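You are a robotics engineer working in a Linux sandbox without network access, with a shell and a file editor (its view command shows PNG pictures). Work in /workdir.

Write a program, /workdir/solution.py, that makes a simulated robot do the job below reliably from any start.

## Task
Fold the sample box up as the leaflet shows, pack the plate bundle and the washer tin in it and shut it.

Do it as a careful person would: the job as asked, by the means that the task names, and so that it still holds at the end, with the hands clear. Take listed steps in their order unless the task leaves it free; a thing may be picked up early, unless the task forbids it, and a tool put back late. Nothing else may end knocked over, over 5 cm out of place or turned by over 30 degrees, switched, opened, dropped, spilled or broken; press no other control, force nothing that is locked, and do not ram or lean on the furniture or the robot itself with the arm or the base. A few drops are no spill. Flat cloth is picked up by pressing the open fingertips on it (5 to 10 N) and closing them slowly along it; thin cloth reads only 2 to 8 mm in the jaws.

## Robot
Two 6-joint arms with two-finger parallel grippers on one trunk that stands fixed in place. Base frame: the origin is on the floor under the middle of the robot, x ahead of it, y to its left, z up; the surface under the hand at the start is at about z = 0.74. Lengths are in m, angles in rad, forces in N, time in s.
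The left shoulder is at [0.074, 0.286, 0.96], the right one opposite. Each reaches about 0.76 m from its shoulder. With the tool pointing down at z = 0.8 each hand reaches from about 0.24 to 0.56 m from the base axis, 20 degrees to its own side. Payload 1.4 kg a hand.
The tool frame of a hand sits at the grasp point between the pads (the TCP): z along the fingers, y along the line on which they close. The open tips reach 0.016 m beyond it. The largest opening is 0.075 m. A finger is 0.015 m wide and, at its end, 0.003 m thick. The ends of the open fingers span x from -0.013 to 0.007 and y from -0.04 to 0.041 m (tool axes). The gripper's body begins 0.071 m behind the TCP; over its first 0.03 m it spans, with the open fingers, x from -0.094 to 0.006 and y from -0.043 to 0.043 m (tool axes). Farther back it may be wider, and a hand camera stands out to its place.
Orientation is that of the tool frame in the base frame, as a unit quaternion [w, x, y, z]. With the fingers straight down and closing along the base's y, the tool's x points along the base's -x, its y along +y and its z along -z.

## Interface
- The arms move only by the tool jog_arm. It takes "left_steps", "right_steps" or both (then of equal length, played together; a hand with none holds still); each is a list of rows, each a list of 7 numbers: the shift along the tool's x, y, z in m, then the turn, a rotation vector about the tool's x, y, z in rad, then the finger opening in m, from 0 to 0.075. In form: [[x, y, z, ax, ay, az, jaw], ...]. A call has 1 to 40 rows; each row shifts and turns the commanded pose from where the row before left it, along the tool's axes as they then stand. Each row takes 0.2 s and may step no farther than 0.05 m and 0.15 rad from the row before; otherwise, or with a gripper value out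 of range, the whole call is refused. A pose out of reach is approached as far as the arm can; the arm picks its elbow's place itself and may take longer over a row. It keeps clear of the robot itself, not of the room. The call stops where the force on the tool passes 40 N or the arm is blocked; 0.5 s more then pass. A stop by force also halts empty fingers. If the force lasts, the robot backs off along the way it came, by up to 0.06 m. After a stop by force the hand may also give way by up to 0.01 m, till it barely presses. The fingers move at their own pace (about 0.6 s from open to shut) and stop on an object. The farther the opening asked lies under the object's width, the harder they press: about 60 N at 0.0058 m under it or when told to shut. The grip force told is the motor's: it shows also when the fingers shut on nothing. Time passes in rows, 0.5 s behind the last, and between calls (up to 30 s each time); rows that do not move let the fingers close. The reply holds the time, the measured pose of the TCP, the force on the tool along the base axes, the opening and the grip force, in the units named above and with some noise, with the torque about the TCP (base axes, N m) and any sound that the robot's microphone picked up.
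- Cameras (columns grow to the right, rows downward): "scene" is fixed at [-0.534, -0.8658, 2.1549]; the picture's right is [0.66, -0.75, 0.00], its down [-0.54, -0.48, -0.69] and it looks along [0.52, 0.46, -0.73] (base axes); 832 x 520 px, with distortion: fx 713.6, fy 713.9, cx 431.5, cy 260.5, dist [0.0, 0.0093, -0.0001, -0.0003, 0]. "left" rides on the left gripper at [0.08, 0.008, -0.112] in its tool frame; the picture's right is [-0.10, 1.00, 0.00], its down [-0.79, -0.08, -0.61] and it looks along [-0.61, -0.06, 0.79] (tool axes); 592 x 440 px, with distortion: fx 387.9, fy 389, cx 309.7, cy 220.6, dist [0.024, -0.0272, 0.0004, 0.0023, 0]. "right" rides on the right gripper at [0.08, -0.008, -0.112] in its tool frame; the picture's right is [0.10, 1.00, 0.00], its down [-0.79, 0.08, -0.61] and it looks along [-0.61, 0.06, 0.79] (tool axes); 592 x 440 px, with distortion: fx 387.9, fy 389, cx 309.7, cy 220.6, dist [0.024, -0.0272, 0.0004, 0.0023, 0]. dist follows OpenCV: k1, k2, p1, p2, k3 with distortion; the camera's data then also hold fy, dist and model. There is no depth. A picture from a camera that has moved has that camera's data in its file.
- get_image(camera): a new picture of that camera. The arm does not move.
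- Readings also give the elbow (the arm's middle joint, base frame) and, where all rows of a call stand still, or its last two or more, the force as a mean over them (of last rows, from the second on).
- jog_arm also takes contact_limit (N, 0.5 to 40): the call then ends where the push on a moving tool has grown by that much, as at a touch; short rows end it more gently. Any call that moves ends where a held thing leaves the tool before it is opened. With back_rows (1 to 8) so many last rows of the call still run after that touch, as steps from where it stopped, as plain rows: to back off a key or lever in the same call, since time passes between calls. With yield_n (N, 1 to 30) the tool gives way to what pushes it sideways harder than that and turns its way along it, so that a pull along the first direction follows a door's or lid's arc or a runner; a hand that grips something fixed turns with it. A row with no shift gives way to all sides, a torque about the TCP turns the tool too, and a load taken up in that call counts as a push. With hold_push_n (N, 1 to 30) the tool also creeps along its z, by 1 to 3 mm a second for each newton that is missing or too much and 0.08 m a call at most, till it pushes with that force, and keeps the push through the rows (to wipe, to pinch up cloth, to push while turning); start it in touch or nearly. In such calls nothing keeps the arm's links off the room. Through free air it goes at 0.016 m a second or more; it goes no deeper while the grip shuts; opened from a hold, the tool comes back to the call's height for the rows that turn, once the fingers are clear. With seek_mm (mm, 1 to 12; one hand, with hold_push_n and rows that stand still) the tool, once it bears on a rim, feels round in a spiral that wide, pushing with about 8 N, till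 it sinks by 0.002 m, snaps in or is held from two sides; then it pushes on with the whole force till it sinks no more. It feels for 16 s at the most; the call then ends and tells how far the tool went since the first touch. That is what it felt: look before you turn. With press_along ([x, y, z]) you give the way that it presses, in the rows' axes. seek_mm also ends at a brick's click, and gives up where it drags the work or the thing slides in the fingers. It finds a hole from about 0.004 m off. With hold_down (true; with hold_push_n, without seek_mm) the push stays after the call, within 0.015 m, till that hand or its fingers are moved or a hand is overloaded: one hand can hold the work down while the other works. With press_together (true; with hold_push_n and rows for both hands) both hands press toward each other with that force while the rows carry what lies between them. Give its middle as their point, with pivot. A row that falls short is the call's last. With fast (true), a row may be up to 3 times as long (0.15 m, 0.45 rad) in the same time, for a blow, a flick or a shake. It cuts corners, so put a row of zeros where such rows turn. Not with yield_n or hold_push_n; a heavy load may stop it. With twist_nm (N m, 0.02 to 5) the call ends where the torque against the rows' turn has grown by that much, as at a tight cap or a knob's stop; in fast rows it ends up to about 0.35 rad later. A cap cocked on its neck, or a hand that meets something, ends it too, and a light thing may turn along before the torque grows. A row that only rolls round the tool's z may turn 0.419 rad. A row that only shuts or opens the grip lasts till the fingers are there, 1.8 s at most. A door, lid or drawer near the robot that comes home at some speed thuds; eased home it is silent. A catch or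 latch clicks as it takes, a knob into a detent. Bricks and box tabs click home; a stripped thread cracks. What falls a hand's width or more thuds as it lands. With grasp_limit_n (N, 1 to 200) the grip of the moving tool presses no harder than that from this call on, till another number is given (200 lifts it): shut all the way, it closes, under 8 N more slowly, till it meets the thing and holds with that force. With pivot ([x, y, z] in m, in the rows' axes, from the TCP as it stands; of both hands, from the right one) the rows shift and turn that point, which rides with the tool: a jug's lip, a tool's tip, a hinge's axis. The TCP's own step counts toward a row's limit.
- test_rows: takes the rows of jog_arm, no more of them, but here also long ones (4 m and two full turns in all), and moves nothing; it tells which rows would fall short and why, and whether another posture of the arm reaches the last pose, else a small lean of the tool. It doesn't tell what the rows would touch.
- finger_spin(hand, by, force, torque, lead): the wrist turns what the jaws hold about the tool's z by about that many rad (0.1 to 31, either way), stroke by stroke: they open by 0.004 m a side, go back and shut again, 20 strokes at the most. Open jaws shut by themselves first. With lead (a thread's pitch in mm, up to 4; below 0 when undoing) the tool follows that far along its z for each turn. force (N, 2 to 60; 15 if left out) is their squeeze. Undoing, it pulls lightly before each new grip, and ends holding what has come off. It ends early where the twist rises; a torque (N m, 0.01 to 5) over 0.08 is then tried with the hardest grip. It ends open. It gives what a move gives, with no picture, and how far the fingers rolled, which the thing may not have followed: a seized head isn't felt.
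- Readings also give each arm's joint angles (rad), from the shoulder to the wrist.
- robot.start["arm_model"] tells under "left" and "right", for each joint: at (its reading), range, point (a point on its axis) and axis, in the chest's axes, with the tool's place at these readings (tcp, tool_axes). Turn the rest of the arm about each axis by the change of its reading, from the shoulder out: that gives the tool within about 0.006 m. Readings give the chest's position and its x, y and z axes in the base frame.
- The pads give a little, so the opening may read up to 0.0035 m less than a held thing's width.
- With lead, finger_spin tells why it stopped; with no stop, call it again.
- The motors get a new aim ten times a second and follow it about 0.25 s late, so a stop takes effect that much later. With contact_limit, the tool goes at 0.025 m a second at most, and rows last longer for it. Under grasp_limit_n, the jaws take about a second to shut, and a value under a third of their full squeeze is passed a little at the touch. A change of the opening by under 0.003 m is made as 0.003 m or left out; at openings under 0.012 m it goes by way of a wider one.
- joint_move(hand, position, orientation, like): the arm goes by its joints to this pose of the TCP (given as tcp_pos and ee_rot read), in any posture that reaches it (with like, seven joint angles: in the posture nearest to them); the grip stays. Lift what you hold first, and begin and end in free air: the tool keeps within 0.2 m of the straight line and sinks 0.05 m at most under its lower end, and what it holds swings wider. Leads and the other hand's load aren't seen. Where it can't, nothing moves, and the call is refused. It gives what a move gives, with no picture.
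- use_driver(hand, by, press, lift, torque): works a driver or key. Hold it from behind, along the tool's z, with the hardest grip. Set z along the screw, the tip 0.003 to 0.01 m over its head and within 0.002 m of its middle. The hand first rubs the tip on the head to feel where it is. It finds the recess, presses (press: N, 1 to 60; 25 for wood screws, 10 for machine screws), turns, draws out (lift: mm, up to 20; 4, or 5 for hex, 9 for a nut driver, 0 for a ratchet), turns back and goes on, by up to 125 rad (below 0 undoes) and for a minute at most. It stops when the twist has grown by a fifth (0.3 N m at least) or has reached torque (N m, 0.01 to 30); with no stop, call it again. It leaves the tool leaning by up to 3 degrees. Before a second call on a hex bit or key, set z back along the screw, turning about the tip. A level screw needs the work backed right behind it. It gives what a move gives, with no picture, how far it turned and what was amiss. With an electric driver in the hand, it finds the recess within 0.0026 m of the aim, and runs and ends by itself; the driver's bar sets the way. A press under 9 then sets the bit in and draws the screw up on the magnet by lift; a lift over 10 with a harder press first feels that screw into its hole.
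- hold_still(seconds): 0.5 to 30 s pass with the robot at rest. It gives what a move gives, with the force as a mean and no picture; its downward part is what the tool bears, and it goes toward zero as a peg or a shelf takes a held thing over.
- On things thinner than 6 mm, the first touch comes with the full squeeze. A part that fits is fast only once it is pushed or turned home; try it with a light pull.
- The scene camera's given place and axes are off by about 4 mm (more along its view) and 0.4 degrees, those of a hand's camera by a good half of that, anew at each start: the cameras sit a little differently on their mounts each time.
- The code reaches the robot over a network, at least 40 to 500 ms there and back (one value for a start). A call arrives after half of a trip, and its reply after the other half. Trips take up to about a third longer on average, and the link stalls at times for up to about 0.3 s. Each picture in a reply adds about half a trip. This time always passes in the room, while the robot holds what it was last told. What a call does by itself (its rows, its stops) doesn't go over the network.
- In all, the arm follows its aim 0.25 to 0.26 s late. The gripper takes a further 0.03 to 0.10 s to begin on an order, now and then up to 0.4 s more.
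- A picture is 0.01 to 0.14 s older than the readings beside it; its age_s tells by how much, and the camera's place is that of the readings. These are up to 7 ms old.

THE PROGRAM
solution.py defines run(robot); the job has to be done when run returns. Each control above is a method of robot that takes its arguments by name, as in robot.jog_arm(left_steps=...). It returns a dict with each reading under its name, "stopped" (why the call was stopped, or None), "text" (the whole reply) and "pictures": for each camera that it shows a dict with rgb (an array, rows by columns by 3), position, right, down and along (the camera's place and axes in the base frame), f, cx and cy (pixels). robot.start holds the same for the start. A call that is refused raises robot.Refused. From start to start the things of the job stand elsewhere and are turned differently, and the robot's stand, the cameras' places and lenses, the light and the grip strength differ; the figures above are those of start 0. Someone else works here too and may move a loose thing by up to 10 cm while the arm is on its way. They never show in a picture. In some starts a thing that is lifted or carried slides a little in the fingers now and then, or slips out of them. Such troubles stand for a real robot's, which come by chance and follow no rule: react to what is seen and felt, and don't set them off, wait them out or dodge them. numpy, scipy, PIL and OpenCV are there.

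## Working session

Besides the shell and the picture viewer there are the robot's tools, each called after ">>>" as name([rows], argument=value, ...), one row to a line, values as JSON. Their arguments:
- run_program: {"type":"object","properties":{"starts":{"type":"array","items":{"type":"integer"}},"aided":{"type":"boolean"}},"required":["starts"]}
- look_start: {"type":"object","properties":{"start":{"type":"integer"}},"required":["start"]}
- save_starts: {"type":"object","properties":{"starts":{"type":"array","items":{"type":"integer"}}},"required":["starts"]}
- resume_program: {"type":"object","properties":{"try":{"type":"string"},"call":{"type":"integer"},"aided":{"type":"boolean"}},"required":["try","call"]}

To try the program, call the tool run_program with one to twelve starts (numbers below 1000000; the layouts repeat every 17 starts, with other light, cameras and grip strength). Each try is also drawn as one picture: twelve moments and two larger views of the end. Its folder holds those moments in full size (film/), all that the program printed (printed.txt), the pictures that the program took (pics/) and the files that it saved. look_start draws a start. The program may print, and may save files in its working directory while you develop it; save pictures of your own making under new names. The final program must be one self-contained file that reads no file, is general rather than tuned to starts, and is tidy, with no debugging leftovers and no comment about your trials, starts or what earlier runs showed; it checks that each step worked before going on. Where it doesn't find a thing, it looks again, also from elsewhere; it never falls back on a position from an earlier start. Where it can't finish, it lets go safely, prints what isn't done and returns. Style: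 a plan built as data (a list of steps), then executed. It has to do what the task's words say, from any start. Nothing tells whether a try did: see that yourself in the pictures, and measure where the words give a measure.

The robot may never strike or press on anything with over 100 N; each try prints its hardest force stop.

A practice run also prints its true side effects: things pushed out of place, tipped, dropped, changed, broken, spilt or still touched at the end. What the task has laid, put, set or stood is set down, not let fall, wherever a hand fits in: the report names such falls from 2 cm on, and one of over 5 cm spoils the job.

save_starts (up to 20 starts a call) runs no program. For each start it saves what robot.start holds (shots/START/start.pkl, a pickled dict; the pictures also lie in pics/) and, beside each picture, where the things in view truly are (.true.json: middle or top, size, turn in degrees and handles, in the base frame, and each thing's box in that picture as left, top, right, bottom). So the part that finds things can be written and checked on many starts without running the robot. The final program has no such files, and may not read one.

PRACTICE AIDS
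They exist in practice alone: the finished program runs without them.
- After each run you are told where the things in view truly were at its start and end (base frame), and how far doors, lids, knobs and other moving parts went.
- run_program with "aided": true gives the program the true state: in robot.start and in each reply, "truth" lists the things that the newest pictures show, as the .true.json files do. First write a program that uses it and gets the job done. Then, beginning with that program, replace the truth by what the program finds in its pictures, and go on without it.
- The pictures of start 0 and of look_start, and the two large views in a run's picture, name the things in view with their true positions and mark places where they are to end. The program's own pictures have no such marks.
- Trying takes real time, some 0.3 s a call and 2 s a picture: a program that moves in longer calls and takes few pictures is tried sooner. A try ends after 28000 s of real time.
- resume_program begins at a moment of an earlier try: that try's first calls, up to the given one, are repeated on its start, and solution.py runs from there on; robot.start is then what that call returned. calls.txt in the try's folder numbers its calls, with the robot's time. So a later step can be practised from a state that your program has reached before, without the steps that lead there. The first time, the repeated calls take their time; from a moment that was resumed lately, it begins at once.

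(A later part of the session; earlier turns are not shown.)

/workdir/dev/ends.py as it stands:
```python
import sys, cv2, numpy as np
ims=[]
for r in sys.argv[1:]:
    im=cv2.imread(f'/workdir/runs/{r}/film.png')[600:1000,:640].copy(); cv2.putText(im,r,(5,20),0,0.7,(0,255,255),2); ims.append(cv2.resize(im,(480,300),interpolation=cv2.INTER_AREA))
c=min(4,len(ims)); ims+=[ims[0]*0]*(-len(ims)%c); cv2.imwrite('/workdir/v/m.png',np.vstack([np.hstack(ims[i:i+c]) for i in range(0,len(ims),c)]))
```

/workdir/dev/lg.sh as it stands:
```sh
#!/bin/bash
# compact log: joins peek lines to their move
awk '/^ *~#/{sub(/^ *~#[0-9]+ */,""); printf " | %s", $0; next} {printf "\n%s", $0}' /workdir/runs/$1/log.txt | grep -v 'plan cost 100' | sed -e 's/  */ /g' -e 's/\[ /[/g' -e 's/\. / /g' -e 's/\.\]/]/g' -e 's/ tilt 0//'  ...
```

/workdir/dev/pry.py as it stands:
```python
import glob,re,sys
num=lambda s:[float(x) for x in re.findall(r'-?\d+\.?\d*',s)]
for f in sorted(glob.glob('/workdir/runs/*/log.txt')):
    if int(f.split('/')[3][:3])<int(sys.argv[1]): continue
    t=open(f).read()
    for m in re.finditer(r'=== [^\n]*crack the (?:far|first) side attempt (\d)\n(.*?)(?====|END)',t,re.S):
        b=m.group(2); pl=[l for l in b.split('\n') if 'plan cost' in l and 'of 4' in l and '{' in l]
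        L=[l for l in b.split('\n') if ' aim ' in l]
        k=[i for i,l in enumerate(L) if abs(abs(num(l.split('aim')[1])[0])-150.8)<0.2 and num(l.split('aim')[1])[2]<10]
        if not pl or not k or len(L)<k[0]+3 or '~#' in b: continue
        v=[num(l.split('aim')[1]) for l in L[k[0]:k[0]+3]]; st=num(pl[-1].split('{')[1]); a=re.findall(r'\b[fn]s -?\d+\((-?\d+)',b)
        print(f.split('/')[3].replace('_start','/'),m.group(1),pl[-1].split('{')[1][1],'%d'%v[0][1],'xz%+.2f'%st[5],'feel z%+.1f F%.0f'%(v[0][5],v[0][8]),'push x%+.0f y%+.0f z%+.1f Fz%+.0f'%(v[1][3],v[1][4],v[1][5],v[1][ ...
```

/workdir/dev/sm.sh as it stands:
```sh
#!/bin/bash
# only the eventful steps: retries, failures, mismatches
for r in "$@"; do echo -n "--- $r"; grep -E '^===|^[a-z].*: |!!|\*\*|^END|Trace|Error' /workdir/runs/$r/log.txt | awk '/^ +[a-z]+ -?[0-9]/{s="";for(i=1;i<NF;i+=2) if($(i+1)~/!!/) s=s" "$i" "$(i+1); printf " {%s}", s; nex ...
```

>>> run_program(starts=[66,83,37,40,42,45,55,61])

```text
start 66: the program ran to its end; ended at 1648 s after 564 calls; force stops 0; side effects: none; picture: runs/111_start66/film.png
truly, at the start (base frame, m): sample box middle [0.326, 0.072, 0.741], turned -3.0 degrees; plate bundle middle [0.261, -0.228, 0.748], turned -57.0 degrees; sample box inside top [0.326, 0.074, 0.743], turned -3.0 degrees; washer tin middle [0.406, -0.211, 0.748], turned -77.0 degrees; sample box back wall middle [0.332, 0.181, 0.741], turned to -0.0 degrees (shut 90.0, open 0.0); sample box left side middle [0.212, 0.079, 0.741], turned to -0.0 degrees (shut 90.0, open 0.0); sample box left back ear middle [0.218, 0.186, 0.741], turned to 0.0 degrees (shut 90.0, open 0.0); sample box right side middle [0.44, 0.065, 0.741], turned to -0.0 degrees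 (shut 90.0, open 0.0); sample box right back ear middle [0.446, 0.173, 0.741], turned to 0.0 degrees (shut 90.0, open 0.0); sample box front wall middle [0.32, -0.037, 0.741], turned to -0.0 degrees (shut 90.0, open 0.0); sample box inner wall middle [0.316, -0.098, 0.741], turned to 0.0 degrees (shut 90.0, open 0.0); sample box lid middle [0.338, 0.285, 0.741], turned to 0.0 degrees (shut 90.0, open 0.0); sample box wall top middle [0.318, -0.068, 0.741], turned to -0.0 degrees (shut 90.0, open 0.0); sample box left front ear middle [0.206, -0.029, 0.741], turned to -0.0 degrees (shut 90.0, open 0.0); sample box left lid wing middle [0.235, 0.294, 0.741], turned to 0.0 degrees (shut 90.0, open 0.0); sample box right front ear middle [0.433, -0.042, 0.741], turned to -0.0 degrees (shut 90.0, open 0.0)
truly, at the end (base frame, m): sample box middle [0.33, -0.082, 0.741], turned 5.0 degrees; folded work shirt middle [0.34, 0.646, 0.769], turned -89.0 degrees; sample box wall top middle [0.337, -0.16, 0.797], turned to 83.3 degrees (shut 90.0, open 0.0); sample box front wall middle [0.337, -0.163, 0.769], turned to 89.5 degrees (shut 90.0, open 0.0); sample box inner wall middle [0.337, -0.156, 0.77], turned to 95.9 degrees (shut 90.0, open 0.0); sample box lid flap middle [0.336, -0.152, 0.767], turned to 85.3 degrees (shut 90.0, open 0.0); ear defenders middle [-0.05, -0.75, 1.001], turned 170.0 degrees
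truly, parts that move: sample box back wall turns from 90 (shut) to 0 (open) degrees: -0 at the start, -2.9 to 90.5 on the way, 87.9 at the end; sample box left side turns from 90 (shut) to 0 (open) degrees: -0 at the start, -0 to 142.9 on the way, 90.2 at the end; sample box left back ear turns from 90 (shut) to 0 (open) degrees: 0 at the start, -18.3 to 161.8 on the way, 89.5 at the end; sample box right side turns from 90 (shut) to 0 (open) degrees: -0 at the start, -0.2 to 144.4 on the way, 89.7 at the end; sample box right back ear turns from 90 (shut) to 0 (open) degrees: 0 at the start, -18.2 to 156.2 on the way, 85 at the end; sample box front wall turns from 90 (shut) to 0 (open) degrees: -0 at the start, -0.1 to 90.5 on the way, 89.5 at the end; sample box inner wall turns from 90 (shut) to 0 (open) degrees: 0 at the start, 0 to 109.7 on the way, 95.9 at the end; sample box lid turns from 90 (shut) to 0 (open) degrees: 0 at the start, -1.1 to 94.6 on the way, 94.6 at the end
END None

start 83: the program ran to its end; ended at 2318 s after 729 calls; force stops 0; side effects: none; picture: runs/111_start83/film.png
truly, at the start (base frame, m): sample box middle [0.326, 0.072, 0.741], turned -3.0 degrees; plate bundle middle [0.261, -0.228, 0.748], turned -57.0 degrees; sample box inside top [0.326, 0.074, 0.743], turned -3.0 degrees; washer tin middle [0.406, -0.211, 0.748], turned -77.0 degrees; sample box back wall middle [0.332, 0.181, 0.741], turned to -0.0 degrees (shut 90.0, open 0.0); sample box left side middle [0.212, 0.079, 0.741], turned to -0.0 degrees (shut 90.0, open 0.0); sample box left back ear middle [0.218, 0.186, 0.741], turned to 0.0 degrees (shut 90.0, open 0.0); sample box right side middle [0.44, 0.065, 0.741], turned to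 -0.0 degrees (shut 90.0, open 0.0); sample box right back ear middle [0.446, 0.173, 0.741], turned to 0.0 degrees (shut 90.0, open 0.0); sample box front wall middle [0.32, -0.037, 0.741], turned to -0.0 degrees (shut 90.0, open 0.0); sample box lid middle [0.338, 0.285, 0.741], turned to 0.0 degrees (shut 90.0, open 0.0); sample box left front ear middle [0.206, -0.029, 0.741], turned to -0.0 degrees (shut 90.0, open 0.0); sample box wall top middle [0.318, -0.068, 0.741], turned to -0.0 degrees (shut 90.0, open 0.0); sample box right front ear middle [0.433, -0.042, 0.741], turned to -0.0 degrees (shut 90.0, open 0.0); sample box left lid wing middle [0.235, 0.294, 0.741], turned to 0.0 degrees (shut 90.0, open 0.0); sample box inner wall middle [0.316, -0.098, 0.741], turned to 0.0 degrees (shut 90.0, open 0.0)
truly, at the end (base frame, m): sample box middle [0.35, -0.174, 0.741], turned 9.0 degrees; sample box inside top [0.35, -0.172, 0.743], turned 9.0 degrees; washer tin middle [0.382, -0.161, 0.751], turned -64.0 degrees; folded work shirt middle [0.34, 0.646, 0.769], turned -89.0 degrees; sample box wall top middle [0.363, -0.251, 0.797], turned to 75.8 degrees (shut 90.0, open 0.0); sample box inner wall middle [0.362, -0.247, 0.771], turned to 103.3 degrees (shut 90.0, open 0.0); sample box left side middle [0.264, -0.188, 0.769], turned to 89.6 degrees (shut 90.0, open 0.0); sample box right side middle [0.435, -0.16, 0.769], turned to 90.5 degrees (shut 90.0, open 0.0); ear defenders middle [-0.05, -0.75, 1.001], turned 170.0 degrees; sample box lid flap middle [0.313, 0.053, 0.895], turned to 69.7 degrees (shut 90.0, open 0.0)
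truly, parts that move: sample box back wall turns from 90 (shut) to 0 (open) degrees: -0 at the start, -2.7 to 90.5 on the way, 23.9 at the end; sample box left side turns from 90 (shut) to 0 (open) degrees: -0 at the start, -0 to 140.8 on the way, 89.6 at the end; sample box left back ear turns from 90 (shut) to 0 (open) degrees: 0 at the start, -9.7 to 157.6 on the way, 88.7 at the end; sample box right side turns from 90 (shut) to 0 (open) degrees: -0 at the start, -0 to 146 on the way, 90.5 at the end; sample box right back ear turns from 90 (shut) to 0 (open) degrees: 0 at the start, -22.3 to 156.5 on the way, 88.9 at the end; sample box front wall turns from 90 (shut) to 0 (open) degrees: -0 at the start, -0.2 to 90.5 on the way, 89.7 at the end; sample box lid turns from 90 (shut) to 0 (open) degrees: 0 at the start, -1.2 to 39 on the way, 17.3 at the end; sample box left front ear turns from 90 (shut) to 0 (open) degrees: -0 at the start, -9.5 to 151.7 on the way, 89.6 at the end
END None

start 37: the program ran to its end; ended at 1030 s after 381 calls; force stops 0; side effects: none; picture: runs/111_start37/film.png
truly, at the start (base frame, m): sample box middle [0.407, -0.065, 0.741], turned 42.0 degrees; plate bundle middle [0.365, -0.323, 0.748], turned 16.0 degrees; sample box inside top [0.406, -0.063, 0.743], turned 42.0 degrees; washer tin middle [0.517, -0.332, 0.748], turned -102.0 degrees; folded work shirt middle [0.44, 0.496, 0.769], turned -89.0 degrees; folded work shirt middle [0.457, 0.501, 0.749], turned -91.0 degrees; sample box right lid wing middle [0.337, 0.165, 0.741], turned to 0.0 degrees (shut 90.0, open 0.0); sample box lid flap middle [0.196, 0.166, 0.741], turned to 0.0 degrees (shut 90.0, open 0.0); sample box left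 front ear middle [0.396, -0.221, 0.741], turned to -0.0 degrees (shut 90.0, open 0.0); sample box lid middle [0.263, 0.093, 0.741], turned to -0.0 degrees (shut 90.0, open 0.0); sample box left side middle [0.323, -0.142, 0.741], turned to 0.0 degrees (shut 90.0, open 0.0); sample box right back ear middle [0.419, 0.092, 0.741], turned to 0.0 degrees (shut 90.0, open 0.0); sample box wall top middle [0.502, -0.168, 0.741], turned to -0.0 degrees (shut 90.0, open 0.0); sample box front wall middle [0.481, -0.145, 0.741], turned to -0.0 degrees (shut 90.0, open 0.0); sample box inner wall middle [0.522, -0.19, 0.741], turned to 0.0 degrees (shut 90.0, open 0.0); sample box left back ear middle [0.25, -0.062, 0.741], turned to 0.0 degrees (shut 90.0, open 0.0)
truly, at the end (base frame, m): folded work shirt middle [0.44, 0.496, 0.769], turned -89.0 degrees; folded work shirt middle [0.457, 0.501, 0.749], turned -91.0 degrees; sample box wall top middle [0.417, -0.171, 0.797], turned to 88.0 degrees (shut 90.0, open 0.0); sample box front wall middle [0.417, -0.174, 0.769], turned to 89.5 degrees (shut 90.0, open 0.0); sample box inner wall middle [0.417, -0.167, 0.77], turned to 91.2 degrees (shut 90.0, open 0.0)
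truly, parts that move: sample box right lid wing turns from 90 (shut) to 0 (open) degrees: 0 at the start, -0.1 to 172 on the way, 102.2 at the end; sample box lid flap turns from 90 (shut) to 0 (open) degrees: 0 at the start, 0 to 116.1 on the way, 85.3 at the end; sample box left front ear turns from 90 (shut) to 0 (open) degrees: -0 at the start, -12.7 to 152.1 on the way, 89.6 at the end; sample box lid turns from 90 (shut) to 0 (open) degrees: -0 at the start, -1.2 to 94.5 on the way, 94.5 at the end; sample box left side turns from 90 (shut) to 0 (open) degrees: 0 at the start, 0 to 140.9 on the way, 89.9 at the end; sample box right back ear turns from 90 (shut) to 0 (open) degrees: 0 at the start, -10.8 to 153 on the way, 84.7 at the end; sample box wall top turns from 90 (shut) to 0 (open) degrees: -0 at the start, -0 to 89.4 on the way, 88 at the end; sample box front wall turns from 90 (shut) to 0 (open) degrees: -0 at the start, -0.1 to 90.5 on the way, 89.5 at the end
END None

start 40: the program ran to its end; ended at 1371 s after 430 calls; force stops 0; side effects: none; picture: runs/111_start40/film.png
truly, at the start (base frame, m): sample box middle [0.387, 0.093, 0.741], turned 145.0 degrees; plate bundle middle [0.295, -0.389, 0.748], turned 17.0 degrees; washer tin middle [0.393, -0.365, 0.748], turned -52.0 degrees; folded work shirt middle [0.39, 0.496, 0.769], turned -89.0 degrees; folded work shirt middle [0.407, 0.501, 0.749], turned -91.0 degrees; sample box left lid wing middle [0.346, -0.143, 0.741], turned to 0.0 degrees (shut 90.0, open 0.0); sample box lid flap middle [0.206, -0.161, 0.741], turned to 0.0 degrees (shut 90.0, open 0.0); sample box right front ear middle [0.357, 0.247, 0.741], turned to -0.0 degrees (shut 90.0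, open 0.0); sample box lid middle [0.264, -0.08, 0.741], turned to -0.0 degrees (shut 90.0, open 0.0); sample box inner wall middle [0.486, 0.233, 0.741], turned to -0.0 degrees (shut 90.0, open 0.0); sample box left back ear middle [0.418, -0.06, 0.741], turned to 0.0 degrees (shut 90.0, open 0.0); sample box wall top middle [0.469, 0.208, 0.741], turned to -0.0 degrees (shut 90.0, open 0.0); sample box front wall middle [0.451, 0.183, 0.741], turned to -0.0 degrees (shut 90.0, open 0.0); sample box back wall middle [0.324, 0.004, 0.741], turned to -0.0 degrees (shut 90.0, open 0.0); sample box right side middle [0.294, 0.16, 0.741], turned to -0.0 degrees (shut 90.0, open 0.0); sample box right lid wing middle [0.178, -0.023, 0.741], turned to 0.0 degrees (shut 90.0, open 0.0)
truly, at the end (base frame, m): folded work shirt middle [0.39, 0.496, 0.769], turned -89.0 degrees; folded work shirt middle [0.407, 0.501, 0.749], turned -91.0 degrees; sample box wall top middle [0.408, 0.178, 0.797], turned to 88.1 degrees (shut 90.0, open 0.0); sample box front wall middle [0.408, 0.182, 0.769], turned to 89.5 degrees (shut 90.0, open 0.0); blue work shirt middle [0.738, -0.437, 0.788], its own corners (two of the hem, then the upper outer ends) [[0.644, -0.446, 0.748], [0.748, -0.418, 0.746], [0.657, -0.566, 0.756], [0.669, -0.378, 0.745]], the middle of its top edge [0.848, -0.47, 0.748], 12% lying open
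truly, parts that move: sample box left lid wing turns from 90 (shut) to 0 (open) degrees: 0 at the start, 0 to 172 on the way, 102.4 at the end; sample box lid flap turns from 90 (shut) to 0 (open) degrees: 0 at the start, 0 to 116.8 on the way, 85.2 at the end; sample box right front ear turns from 90 (shut) to 0 (open) degrees: -0 at the start, -14.6 to 157.1 on the way, 89.6 at the end; sample box lid turns from 90 (shut) to 0 (open) degrees: -0 at the start, -2.1 to 94.6 on the way, 94.6 at the end; sample box inner wall turns from 90 (shut) to 0 (open) degrees: -0 at the start, -0 to 108 on the way, 91.2 at the end; sample box left back ear turns from 90 (shut) to 0 (open) degrees: 0 at the start, -11.2 to 150.9 on the way, 89.6 at the end; sample box wall top turns from 90 (shut) to 0 (open) degrees: -0 at the start, -0 to 96.4 on the way, 88.1 at the end; sample box front wall turns from 90 (shut) to 0 (open) degrees: -0 at the start, -0.1 to 90.5 on the way, 89.5 at the end
END None

start 42: the program ran to its end; ended at 1218 s after 371 calls; force stops 0; side effects: none; picture: runs/111_start42/film.png
truly, at the start (base frame, m): sample box middle [0.358, 0.105, 0.741], turned 162.0 degrees; plate bundle middle [0.372, -0.386, 0.748], turned 29.0 degrees; sample box inside top [0.358, 0.103, 0.743], turned 162.0 degrees; washer tin middle [0.518, -0.299, 0.748], turned -108.0 degrees; sample box back wall middle [0.324, 0.001, 0.741], turned to -0.0 degrees (shut 90.0, open 0.0); sample box right side middle [0.249, 0.14, 0.741], turned to -0.0 degrees (shut 90.0, open 0.0); sample box right back ear middle [0.216, 0.038, 0.741], turned to 0.0 degrees (shut 90.0, open 0.0); sample box front wall middle [0.392, 0.209, 0.741], turned to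 -0.0 degrees (shut 90.0, open 0.0); sample box left side middle [0.467, 0.069, 0.741], turned to -0.0 degrees (shut 90.0, open 0.0); sample box left back ear middle [0.433, -0.033, 0.741], turned to 0.0 degrees (shut 90.0, open 0.0); sample box right front ear middle [0.283, 0.242, 0.741], turned to -0.0 degrees (shut 90.0, open 0.0); sample box wall top middle [0.401, 0.238, 0.741], turned to -0.0 degrees (shut 90.0, open 0.0); sample box lid middle [0.292, -0.098, 0.741], turned to -0.0 degrees (shut 90.0, open 0.0); sample box left front ear middle [0.5, 0.172, 0.741], turned to -0.0 degrees (shut 90.0, open 0.0); sample box inner wall middle [0.411, 0.267, 0.741], turned to -0.0 degrees (shut 90.0, open 0.0); sample box right lid wing middle [0.193, -0.069, 0.741], turned to 0.0 degrees (shut 90.0, open 0.0)
truly, at the end (base frame, m): folded work shirt middle [0.44, 0.496, 0.769], turned -89.0 degrees; sample box wall top middle [0.38, 0.152, 0.797], turned to 89.7 degrees (shut 90.0, open 0.0); sample box front wall middle [0.38, 0.155, 0.769], turned to 89.5 degrees (shut 90.0, open 0.0)
truly, parts that move: sample box back wall turns from 90 (shut) to 0 (open) degrees: -0 at the start, -2.5 to 90.4 on the way, 87.9 at the end; sample box right side turns from 90 (shut) to 0 (open) degrees: -0 at the start, -0.2 to 140.7 on the way, 89.7 at the end; sample box right back ear turns from 90 (shut) to 0 (open) degrees: 0 at the start, -12.4 to 154.6 on the way, 89.5 at the end; sample box front wall turns from 90 (shut) to 0 (open) degrees: -0 at the start, -0.1 to 90.5 on the way, 89.5 at the end; sample box left side turns from 90 (shut) to 0 (open) degrees: -0 at the start, -0 to 145.7 on the way, 90.4 at the end; sample box left back ear turns from 90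 (shut) to 0 (open) degrees: 0 at the start, -21.4 to 154.2 on the way, 86.1 at the end; sample box right front ear turns from 90 (shut) to 0 (open) degrees: -0 at the start, -12.4 to 158.6 on the way, 89.6 at the end; sample box wall top turns from 90 (shut) to 0 (open) degrees: -0 at the start, -0 to 96.8 on the way, 89.7 at the end
END None

start 45: the program ran to its end; ended at 1033 s after 330 calls; force stops 0; side effects: none; picture: runs/111_start45/film.png
truly, at the start (base frame, m): sample box middle [0.434, 0.087, 0.741], turned -180.0 degrees; plate bundle middle [0.375, -0.301, 0.748], turned -54.0 degrees; sample box inside top [0.434, 0.085, 0.743], turned -180.0 degrees; washer tin middle [0.567, -0.323, 0.748], turned -119.0 degrees; sample box right side middle [0.32, 0.087, 0.741], turned to -0.0 degrees (shut 90.0, open 0.0); sample box right back ear middle [0.32, -0.021, 0.741], turned to 0.0 degrees (shut 90.0, open 0.0); sample box right front ear middle [0.32, 0.194, 0.741], turned to -0.0 degrees (shut 90.0, open 0.0); sample box back wall middle [0.434, -0.022, 0.741], turned to -0.0 degrees (shut 90.0, open 0.0); sample box front wall middle [0.434, 0.196, 0.741], turned to -0.0 degrees (shut 90.0, open 0.0); sample box wall top middle [0.434, 0.227, 0.741], turned to -0.0 degrees (shut 90.0, open 0.0); sample box inner wall middle [0.434, 0.257, 0.741], turned to -0.0 degrees (shut 90.0, open 0.0); sample box right lid wing middle [0.331, -0.13, 0.741], turned to 0.0 degrees (shut 90.0, open 0.0); sample box left side middle [0.548, 0.087, 0.741], turned to -0.0 degrees (shut 90.0, open 0.0); sample box lid middle [0.435, -0.126, 0.741], turned to 0.0 degrees (shut 90.0, open 0.0); sample box left back ear middle [0.548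, -0.02, 0.741], turned to 0.0 degrees (shut 90.0, open 0.0); sample box left front ear middle [0.548, 0.195, 0.741], turned to -0.0 degrees (shut 90.0, open 0.0)
truly, at the end (base frame, m): folded work shirt middle [0.49, 0.546, 0.769], turned -89.0 degrees; folded work shirt middle [0.507, 0.551, 0.749], turned -91.0 degrees; sample box wall top middle [0.389, 0.171, 0.797], turned to 89.8 degrees (shut 90.0, open 0.0); sample box front wall middle [0.389, 0.175, 0.769], turned to 89.5 degrees (shut 90.0, open 0.0); sample box right front ear middle [0.331, 0.171, 0.769], turned to 89.6 degrees (shut 90.0, open 0.0); sample box inner wall middle [0.389, 0.168, 0.769], turned to 89.4 degrees (shut 90.0, open 0.0)
truly, parts that move: sample box right side turns from 90 (shut) to 0 (open) degrees: -0 at the start, -0.1 to 137.7 on the way, 89.7 at the end; sample box right back ear turns from 90 (shut) to 0 (open) degrees: 0 at the start, -6.2 to 151.7 on the way, 89.5 at the end; sample box right front ear turns from 90 (shut) to 0 (open) degrees: -0 at the start, -6.2 to 153.9 on the way, 89.6 at the end; sample box back wall turns from 90 (shut) to 0 (open) degrees: -0 at the start, -3 to 90.4 on the way, 87.9 at the end; sample box front wall turns from 90 (shut) to 0 (open) degrees: -0 at the start, -0.1 to 90.5 on the way, 89.5 at the end; sample box wall top turns from 90 (shut) to 0 (open) degrees: -0 at the start, -0 to 96.8 on the way, 89.8 at the end; sample box inner wall turns from 90 (shut) to 0 (open) degrees: -0 at the start, -0 to 108.3 on the way, 89.4 at the end; sample box right lid wing turns from 90 (shut) to 0 (open) degrees: 0 at the start, 0 to 172 on the way, 102.1 at the end
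END None

start 55: the program ran to its end; ended at 1191 s after 409 calls; force stops 0; side effects: none; picture: runs/111_start55/film.png
truly, at the start (base frame, m): sample box middle [0.444, 0.136, 0.741], turned 153.0 degrees; plate bundle middle [0.378, -0.208, 0.748], turned 41.0 degrees; sample box inside top [0.443, 0.134, 0.743], turned 153.0 degrees; washer tin middle [0.493, -0.244, 0.748], turned -82.0 degrees; sample box right front ear middle [0.391, 0.283, 0.741], turned to -0.0 degrees (shut 90.0, open 0.0); folded work shirt middle [0.489, 0.596, 0.769], turned -89.0 degrees; sample box right side middle [0.342, 0.187, 0.741], turned to -0.0 degrees (shut 90.0, open 0.0); folded work shirt middle [0.506, 0.601, 0.749], turned -91.0 degrees; sample box inner wall middle [0.521, 0.288, 0.741], turned to -0.0 degrees (shut 90.0, open 0.0); sample box wall top middle [0.507, 0.261, 0.741], turned to -0.0 degrees (shut 90.0, open 0.0); sample box front wall middle [0.493, 0.233, 0.741], turned to -0.0 degrees (shut 90.0, open 0.0); safety goggles middle [-0.1, -0.7, 0.997], turned -170.0 degrees; top tool cabinet drawer middle [-0.1, -0.667, 0.872], slid to 0.0 (shut 0.0, open 0.375); sample box right back ear middle [0.294, 0.091, 0.741], turned to 0.0 degrees (shut 90.0, open 0.0); sample box lid flap middle [0.304, -0.144, 0.741], turned to 0.0 degrees (shut 90.0, open 0.0)
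truly, at the end (base frame, m): sample box middle [0.396, 0.092, 0.741], turned 179.0 degrees; folded work shirt middle [0.489, 0.596, 0.769], turned -89.0 degrees; sample box wall top middle [0.397, 0.17, 0.797], turned to 89.6 degrees (shut 90.0, open 0.0); sample box front wall middle [0.397, 0.174, 0.769], turned to 89.5 degrees (shut 90.0, open 0.0); sample box lid flap middle [0.397, 0.162, 0.767], turned to 85.2 degrees (shut 90.0, open 0.0)
truly, parts that move: sample box right front ear turns from 90 (shut) to 0 (open) degrees: -0 at the start, -6.8 to 154.3 on the way, 89.6 at the end; sample box right side turns from 90 (shut) to 0 (open) degrees: -0 at the start, -0.1 to 139.6 on the way, 89.9 at the end; sample box inner wall turns from 90 (shut) to 0 (open) degrees: -0 at the start, -0 to 108.2 on the way, 89.7 at the end; sample box wall top turns from 90 (shut) to 0 (open) degrees: -0 at the start, -0 to 96.6 on the way, 89.6 at the end; sample box front wall turns from 90 (shut) to 0 (open) degrees: -0 at the start, -0.1 to 90.5 on the way, 89.5 at the end; top tool cabinet drawer slides from 0 (shut) to 375 (open) mm: 0 at the start, 0 to 0 on the way, 0 at the end; sample box right back ear turns from 90 (shut) to 0 (open) degrees: 0 at the start, -7 to 150.8 on the way, 89.5 at the end; sample box lid flap turns from 90 (shut) to 0 (open) degrees: 0 at the start, 0 to 117.5 on the way, 85.2 at the end
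END None

start 61: the program ran to its end; ended at 1186 s after 373 calls; force stops 0; side effects: none; picture: runs/111_start61/film.png
truly, at the start (base frame, m): sample box middle [0.502, 0.142, 0.741], turned 145.0 degrees; plate bundle middle [0.371, -0.331, 0.748], turned 156.0 degrees; sample box inside top [0.501, 0.141, 0.743], turned 145.0 degrees; washer tin middle [0.507, -0.264, 0.748], turned -81.0 degrees; folded work shirt middle [0.49, 0.546, 0.769], turned -89.0 degrees; sample box right front ear middle [0.471, 0.296, 0.741], turned to -0.0 degrees (shut 90.0, open 0.0); folded work shirt middle [0.507, 0.551, 0.749], turned -91.0 degrees; ear defenders middle [0.1, -0.85, 1.001], turned 170.0 degrees; sample box right side middle [0.408, 0.208, 0.741], turned to -0.0 degrees (shut 90.0, open 0.0); sample box right back ear middle [0.346, 0.12, 0.741], turned to 0.0 degrees (shut 90.0, open 0.0); safety goggles middle [-0.1, -0.75, 0.997], turned -170.0 degrees; top tool cabinet drawer middle [-0.1, -0.717, 0.872], slid to 0.0 (shut 0.0, open 0.375); sample box front wall middle [0.565, 0.232, 0.741], turned to -0.0 degrees (shut 90.0, open 0.0); sample box wall top middle [0.583, 0.257, 0.741], turned to -0.0 degrees (shut 90.0, open 0.0); sample box inner wall middle [0.6, 0.282, 0.741], turned to -0.0 degrees (shut 90.0, open 0.0)
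truly, at the end (base frame, m): folded work shirt middle [0.49, 0.546, 0.769], turned -89.0 degrees; folded work shirt middle [0.507, 0.551, 0.749], turned -91.0 degrees; sample box wall top middle [0.406, 0.195, 0.797], turned to 86.6 degrees (shut 90.0, open 0.0); sample box front wall middle [0.406, 0.198, 0.769], turned to 89.5 degrees (shut 90.0, open 0.0); sample box inner wall middle [0.405, 0.191, 0.77], turned to 92.6 degrees (shut 90.0, open 0.0); sample box lid flap middle [0.405, 0.187, 0.767], turned to 85.3 degrees (shut 90.0, open 0.0); ear defenders middle [0.1, -0.85, 1.001], turned 170.0 degrees; sample box right side middle [0.314, 0.123, 0.769], turned to 90.0 degrees (shut 90.0, open 0.0); sample box lid middle [0.4, 0.11, 0.793], turned to 94.5 degrees (shut 90.0, open 0.0); sample box right lid wing middle [0.322, 0.118, 0.772], turned to 102.3 degrees (shut 90.0, open 0.0)
truly, parts that move: sample box right front ear turns from 90 (shut) to 0 (open) degrees: -0 at the start, -10.9 to 154.6 on the way, 89.6 at the end; sample box right side turns from 90 (shut) to 0 (open) degrees: -0 at the start, -0.1 to 140 on the way, 90 at the end; sample box right back ear turns from 90 (shut) to 0 (open) degrees: 0 at the start, -10.9 to 155.6 on the way, 89.5 at the end; top tool cabinet drawer slides from 0 (shut) to 375 (open) mm: 0 at the start, 0 to 0 on the way, 0 at the end; sample box front wall turns from 90 (shut) to 0 (open) degrees: -0 at the start, -0.1 to 90.5 on the way, 89.5 at the end; sample box wall top turns from 90 (shut) to 0 (open) degrees: -0 at the start, -0 to 97 on the way, 86.6 at the end; sample box inner wall turns from 90 (shut) to 0 (open) degrees: -0 at the start, -0 to 104.8 on the way, 92.6 at the end; sample box right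 lid wing turns from 90 (shut) to 0 (open) degrees: 0 at the start, -0.2 to 172 on the way, 102.3 at the end
END None
```

```bash
cd /workdir; dev/sm.sh 111_start{66,83,37,40,42,45,55,61}; python3 dev/pry.py 111 2>&1 | tail -15
```

```text
--- 111_start66
#85 174s crack first side | ** #90 right hand out of reach, approached as far as the arm can: row 15 (row 15: the arm  | an arm was stopped: out of reach
#102 211s crack first side attempt 1
#369 1043s crack flap attempt 1
#519 1509s shut lid | END None 1648s
--- 111_start83
#195 545s turn far back ear in attempt 1
#245 714s turn near back ear in attempt 1
#292 872s crack front wall | a hand finds no free way
#343 1028s crack front wall attempt 1
#390 1184s roll front wall over | !! #421 stopped in row 13 (right hand): the held thing left the tool; the commanded pose i
#447 1330s crack near wing | ** #458 left hand out of reach, approached as far as the arm can: row 13 (row 13: the arm  | an arm was stopped: out of reach
#468 1404s crack near wing attempt 1 | ** #472 left hand out of reach, approached as far as the arm can: row 13 (row 13: the arm  | an arm was stopped: out of reach
#482 1431s crack near wing attempt 2
#511 1567s crack flap attempt 1
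#678 2139s shut lid | END None 2318s
--- 111_start37
#185 474s roll front wall over | !! #195 stopped in row 13 (right hand): the held thing left the tool; the commanded pose i
#346 965s shut lid | the box is not to be made out | the box is not to be made out | END None 1030s
--- 111_start40
#80 190s crack first side attempt 1
#186 553s crack front wall attempt 1
#270 815s crack flap attempt 1
#357 1166s pack plate bundle attempt 1 | the fingers missed the plate bundle
#372 1194s pack plate bundle attempt 2 | no hand could grip the plate bundle where it lay
#382 1220s pack plate bundle attempt 2
#420 1333s shut lid | END None 1371s
--- 111_start42
#67 166s crack first side attempt 1
#80 219s crack first side attempt 2
#251 773s crack flap attempt 1
#361 1178s shut lid | END None 1218s
--- 111_start45
#320 995s shut lid | END None 1033s
--- 111_start55
#25 39s move plate bundle aside | the fingers missed the plate bundle
#40 61s move plate bundle aside attempt 1
#247 667s crack flap attempt 1
#399 1155s shut lid | END None 1191s
--- 111_start61
#179 520s crack front wall attempt 1
#363 1149s shut lid | END None 1186s
```

```bash
cd /workdir; tail -3 runs/111_start83/printed.txt; W=190 dev/lg.sh 111_start83 | sed -n '/#678/,$p' | cut -c1-230 | head -60; echo; tail -3 runs/111_start37/printed.txt; W=190 dev/lg.sh 111_start37 | sed -n '/#346/,$p' | cut -c1-230 | head -50
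```

```text
END None
 fit #678 l 111/148 [0.5 0.2 -0.2] 0.1s
 #678 2139s cpu609 base [348.3 -147.5 -3.8] err None tilt None
 bw 30 flap 70 nw 104 nbe 86 fw 86 fbe 86
=== #678 2139s shut the lid attempt 0
 plan cost 0.4 option 0 of 1 {'l': ([-0.1, 0.0, -1.0], [1.0, 0.0, -0.1]), 'r': ([0.0, 0.78, -0.62], [0.5, 0.54, 0.68])} at [330 -70] 0.8s
 plan cost 0.0 option 0 of 2 {'r': ([-0.2, 0.0, -0.98], [0.98, 0.0, -0.2])} at [348.3 -147.5] 0.1s
 fit #680 r 37/39 [0 1.1 0.5] 0.1s
 #681 r aim [6 -40 100] miss [-0.2 -2.7 -0.7] F [0.4 -0 -0.4] w40.0
 fit #683 r 100/185 [-0 -0 -0] 0.1s
 fit #684 l 87/126 [10.7 9.9 -0.1] 0.1s
 fit #683 r 101/185 [-0 -0 -0] 0.1s
 fit #684 l 88/126 [-1.4 1.3 -0.1] 0.1s
 #684 2160s cpu613 base [341.6 -120.1 -1.1] err None tilt None
 bw 30 flap 70 nw 104 nbe 85 fw 85 fbe 86
 plan cost 0.0 option 0 of 2 {'r': ([-0.2, 0.0, -0.98], [0.98, 0.0, -0.2])} at [341.6 -120.1] 0.1s
 fit #686 r 37/39 [0.3 0.5 0.2] 0.1s
 #687 r aim [4.8 -28 100 ] miss [0.5 -1.9 -1.1] F [0.5 0.7 -0.7] w40.0
 fit #689 r 99/187 [0 -0 -0] 0.1s
 fit #690 l 82/124 [12.1 8.5 -0.1] 0.1s
 fit #689 r 99/187 [0 -0 -0] 0.1s
 fit #690 l 78/122 [0.6 -0.5 0 ] 0.1s
 #690 2180s cpu615 base [334 -78.5 3.1] err None tilt None
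 bw 31 flap 70 nw 103 nbe 85 fw 85 fbe 86
 plan cost 0.0 option 0 of 2 {'r': ([-0.2, 0.0, -0.98], [0.98, 0.0, -0.2])} at [334 -78.5] 0.1s
 fit #692 r 39/40 [0.4 2 0.3] 0.1s
 #693 r aim [1.4 -69.6 100 ] miss [0.7 -1.6 -0.8] F [0 -0.4 -0.9] w40.0
 fit #695 r 99/187 [0 -0 -0] 0.1s
 fit #696 l 87/126 [11.2 7.7 -0 ] 0.1s
 fit #695 r 100/186 [0 -0 -0] 0.1s
 fit #696 l 81/124 [-0.2 -1.6 0 ] 0.1s
 #696 2199s cpu616 base [333.7 -77.7 3.2] err None tilt None
 bw 31 flap 70 nw 102 nbe 85 fw 85 fbe 87
 plan cost 0.0 option 0 of 2 {'r': ([-0.2, 0.0, -0.98], [0.98, 0.0, -0.2])} at [333.7 -77.7] 0.1s
 fit #698 r 40/41 [0.3 1.2 0.2] 0.1s
 #699 r aim [1.4 -70.4 100 ] miss [1.6 -1.2 -1.1] F [0 0 -0.1] w40.0
 fit #701 r 101/187 [0 -0 -0] 0.1s
 fit #702 l 90/126 [11.4 7.2 -0.2] 0.1s
 fit #701 r 101/187 [0 -0 -0] 0.1s
 fit #702 l 88/125 [-0.1 -2.1 -0.1] 0.1s
 #702 2219s cpu618 base [333.4 -77.3 3.1] err None tilt None
 bw 32 lid -2 flap 74 nw 102 nbe 85 fw 85 fbe 87
 plan cost 0.0 option 0 of 2 {'r': ([-0.2, 0.0, -0.98], [0.98, 0.0, -0.2])} at [333.4 -77.3] 0.1s
 fit #704 r 39/41 [0.4 2.2 0.2] 0.1s
 #705 r aim [0.9 -70.8 100 ] miss [0.7 -2.4 -2 ] F [-0.3 0.6 -0.4] w40.0
 fit #707 r 100/186 [0 -0 -0] 0.1s
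 fit #708 l 86/124 [11.8 8 -0.1] 0.1s
 fit #707 r 102/187 [0 -0 -0] 0.1s
 fit #708 l 90/124 [0.5 -0.9 -0.1] 0.1s
 #708 2237s cpu619 base [334 -79.4 3 ] err None tilt None
 bw 32 lid -3 flap 76 nw 101 nbe 85 fw 85 fbe 87
 plan cost 0.0 option 0 of 2 {'r': ([-0.2, 0.0, -0.98], [0.98, 0.0, -0.2])} at [334 -79.4] 0.1s
 fit #710 r 38/40 [-0 0.1 0.1] 0.1s
 #711 r aim [1.4 -68.7 100 ] miss [1 -2.3 -2.2] F [1.2 -0.2 -0.8] w40.0
 fit #713 r 100/186 [0 -0 -0] 0.1s
 fit #714 l 88/124 [12.5 9 -0.1] 0.1s
 fit #713 r 100/186 [0 -0 -0] 0.1s
 fit #714 l 89/125 [1 -0.7 -0 ] 0.1s
 #714 2256s cpu621 base [334.1 -79.6 2.9] err None tilt None
 bw 33 lid -4 flap 76 nw 101 nbe 85 fw 85 fbe 87
 plan cost 0.8 option 0 of 1 {'l': ([-0.1, 0.02, -1.0], [0.98, -0.2, -0.1]), 'r': ([0.0, 0.72, -0.7], [0.87, 0.35, 0.36])} at [334.1 -79.6] 1.0s

END None
 fit #346 l 124/161 [0.1 0.5 -0.2] 0.1s
 #346 965s cpu121 base [404.8 -92.6 1.5] err None tilt None
 bw 31 flap 67 nw 102 nbe 85 fw 103 fbe 85
=== #346 965s shut the lid attempt 0
 plan cost 0.1 option 0 of 1 {'l': ([-0.48, 0.0, -0.88], [0.88, 0.0, -0.48]), 'r': ([0.0, 0.72, -0.7], [1.0, 0.0, 0.0])} at [404.8 -92.6] 0.9s
 fit #349 l 84/96 [-0.8 -0.5 0.8] 0.1s
 fit #350 r 53/81 [-0.4 0.6 -0.3] 0.1s
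 #352 l aim [25 -37.9 119 ] miss [-0.8 1.2 0.5] F [-1.4 -3.5 0.4] w0.0
 #352 r aim [-20 -109.4 89.8] miss [-0.7 0.9 -0.4] F [-0.3 -0.4 -0.9] w0.0
 fit #354 l 85/152 [2.6 4.8 -0.3] 0.1s
 fit #355 r 21/69 [0 -0 0] 0.0s
 fit #354 l 82/151 [0 0 -0] 0.1s
 fit #355 r 29/64 [-0 -0 0] 0.1s
 fit #354 l 83/150 [2.5 4.6 -0.5] 0.1s
 fit #355 r 21/69 [0 -0 0] 0.0s
 fit #357 l 66/118 [-0.1 -0.2 0.3] 0.1s
 fit #358 r 17/68 [0 -0 0] 0.0s
 fit #354 l 83/150 [2.5 4.6 -0.5] 0.1s
 fit #355 r 21/69 [0 -0 0] 0.0s
 fit #357 l 66/118 [-0.1 -0.2 0.3] 0.1s
 fit #358 r 17/68 [0 -0 0] 0.0s
 fit #360 l 63/116 [0 -0 -0] 0.1s
 fit #361 r 19/68 [0 -0 0] 0.0s
 #361 1000s cpu128 base [404.6 -92.6 1.6] err None tilt None
 bw 89 lid 92 flap 87 nw 92 nbe 85 fw 92 fbe 85
shut the lid: the box is not to be made out
 fit #365 l 74/121 [1 4.3 0.5] 0.1s
 fit #366 r 41/101 [-0 -0 0] 0.0s
 fit #365 l 73/121 [1 4.3 0.5] 0.1s
 fit #366 r 41/100 [0 0 0] 0.1s
 fit #368 l 74/125 [0.1 0.1 0.1] 0.1s
 fit #369 r 43/111 [0 0 0] 0.1s
 fit #365 l 73/121 [1 4.3 0.5] 0.1s
 fit #366 r 41/100 [0 0 0] 0.1s
 fit #368 l 74/125 [0.1 0.1 0.1] 0.1s
 fit #369 r 43/111 [0 0 0] 0.1s
 fit #371 l 74/125 [0.1 0 0.1] 0.1s
 fit #372 r 48/110 [0 -0 0] 0.1s
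 #372 1012s cpu137 base [404.6 -92.6 1.6] err None tilt None
 bw 89 lid 92 flap 87 nw 92 nbe 85 fw 92 fbe 85
shut the lid: the box is not to be made out
 fit #376 l 77/119 [1.1 4.5 0.4] 0.1s
 fit #377 r 40/100 [-0 -0 0] 0.1s
 fit #376 l 77/119 [1.1 4.4 0.4] 0.1s
 fit #377 r 40/99 [0 0 0] 0.1s
 fit #379 l 82/120 [0.1 0.2 0.1] 0.1s
 fit #380 r 45/108 [0 0 0] 0.1s
 #380 1023s cpu142 base [406.7 -96 2.1] err None tilt None
 bw 87 lid 96 flap 87 nw 92 nbe 85 fw 92 fbe 85
END None 1030s
```

```bash
cd /workdir; python3 dev/ends.py 111_start{66,83,37,40}
```

```text
(no output)
```

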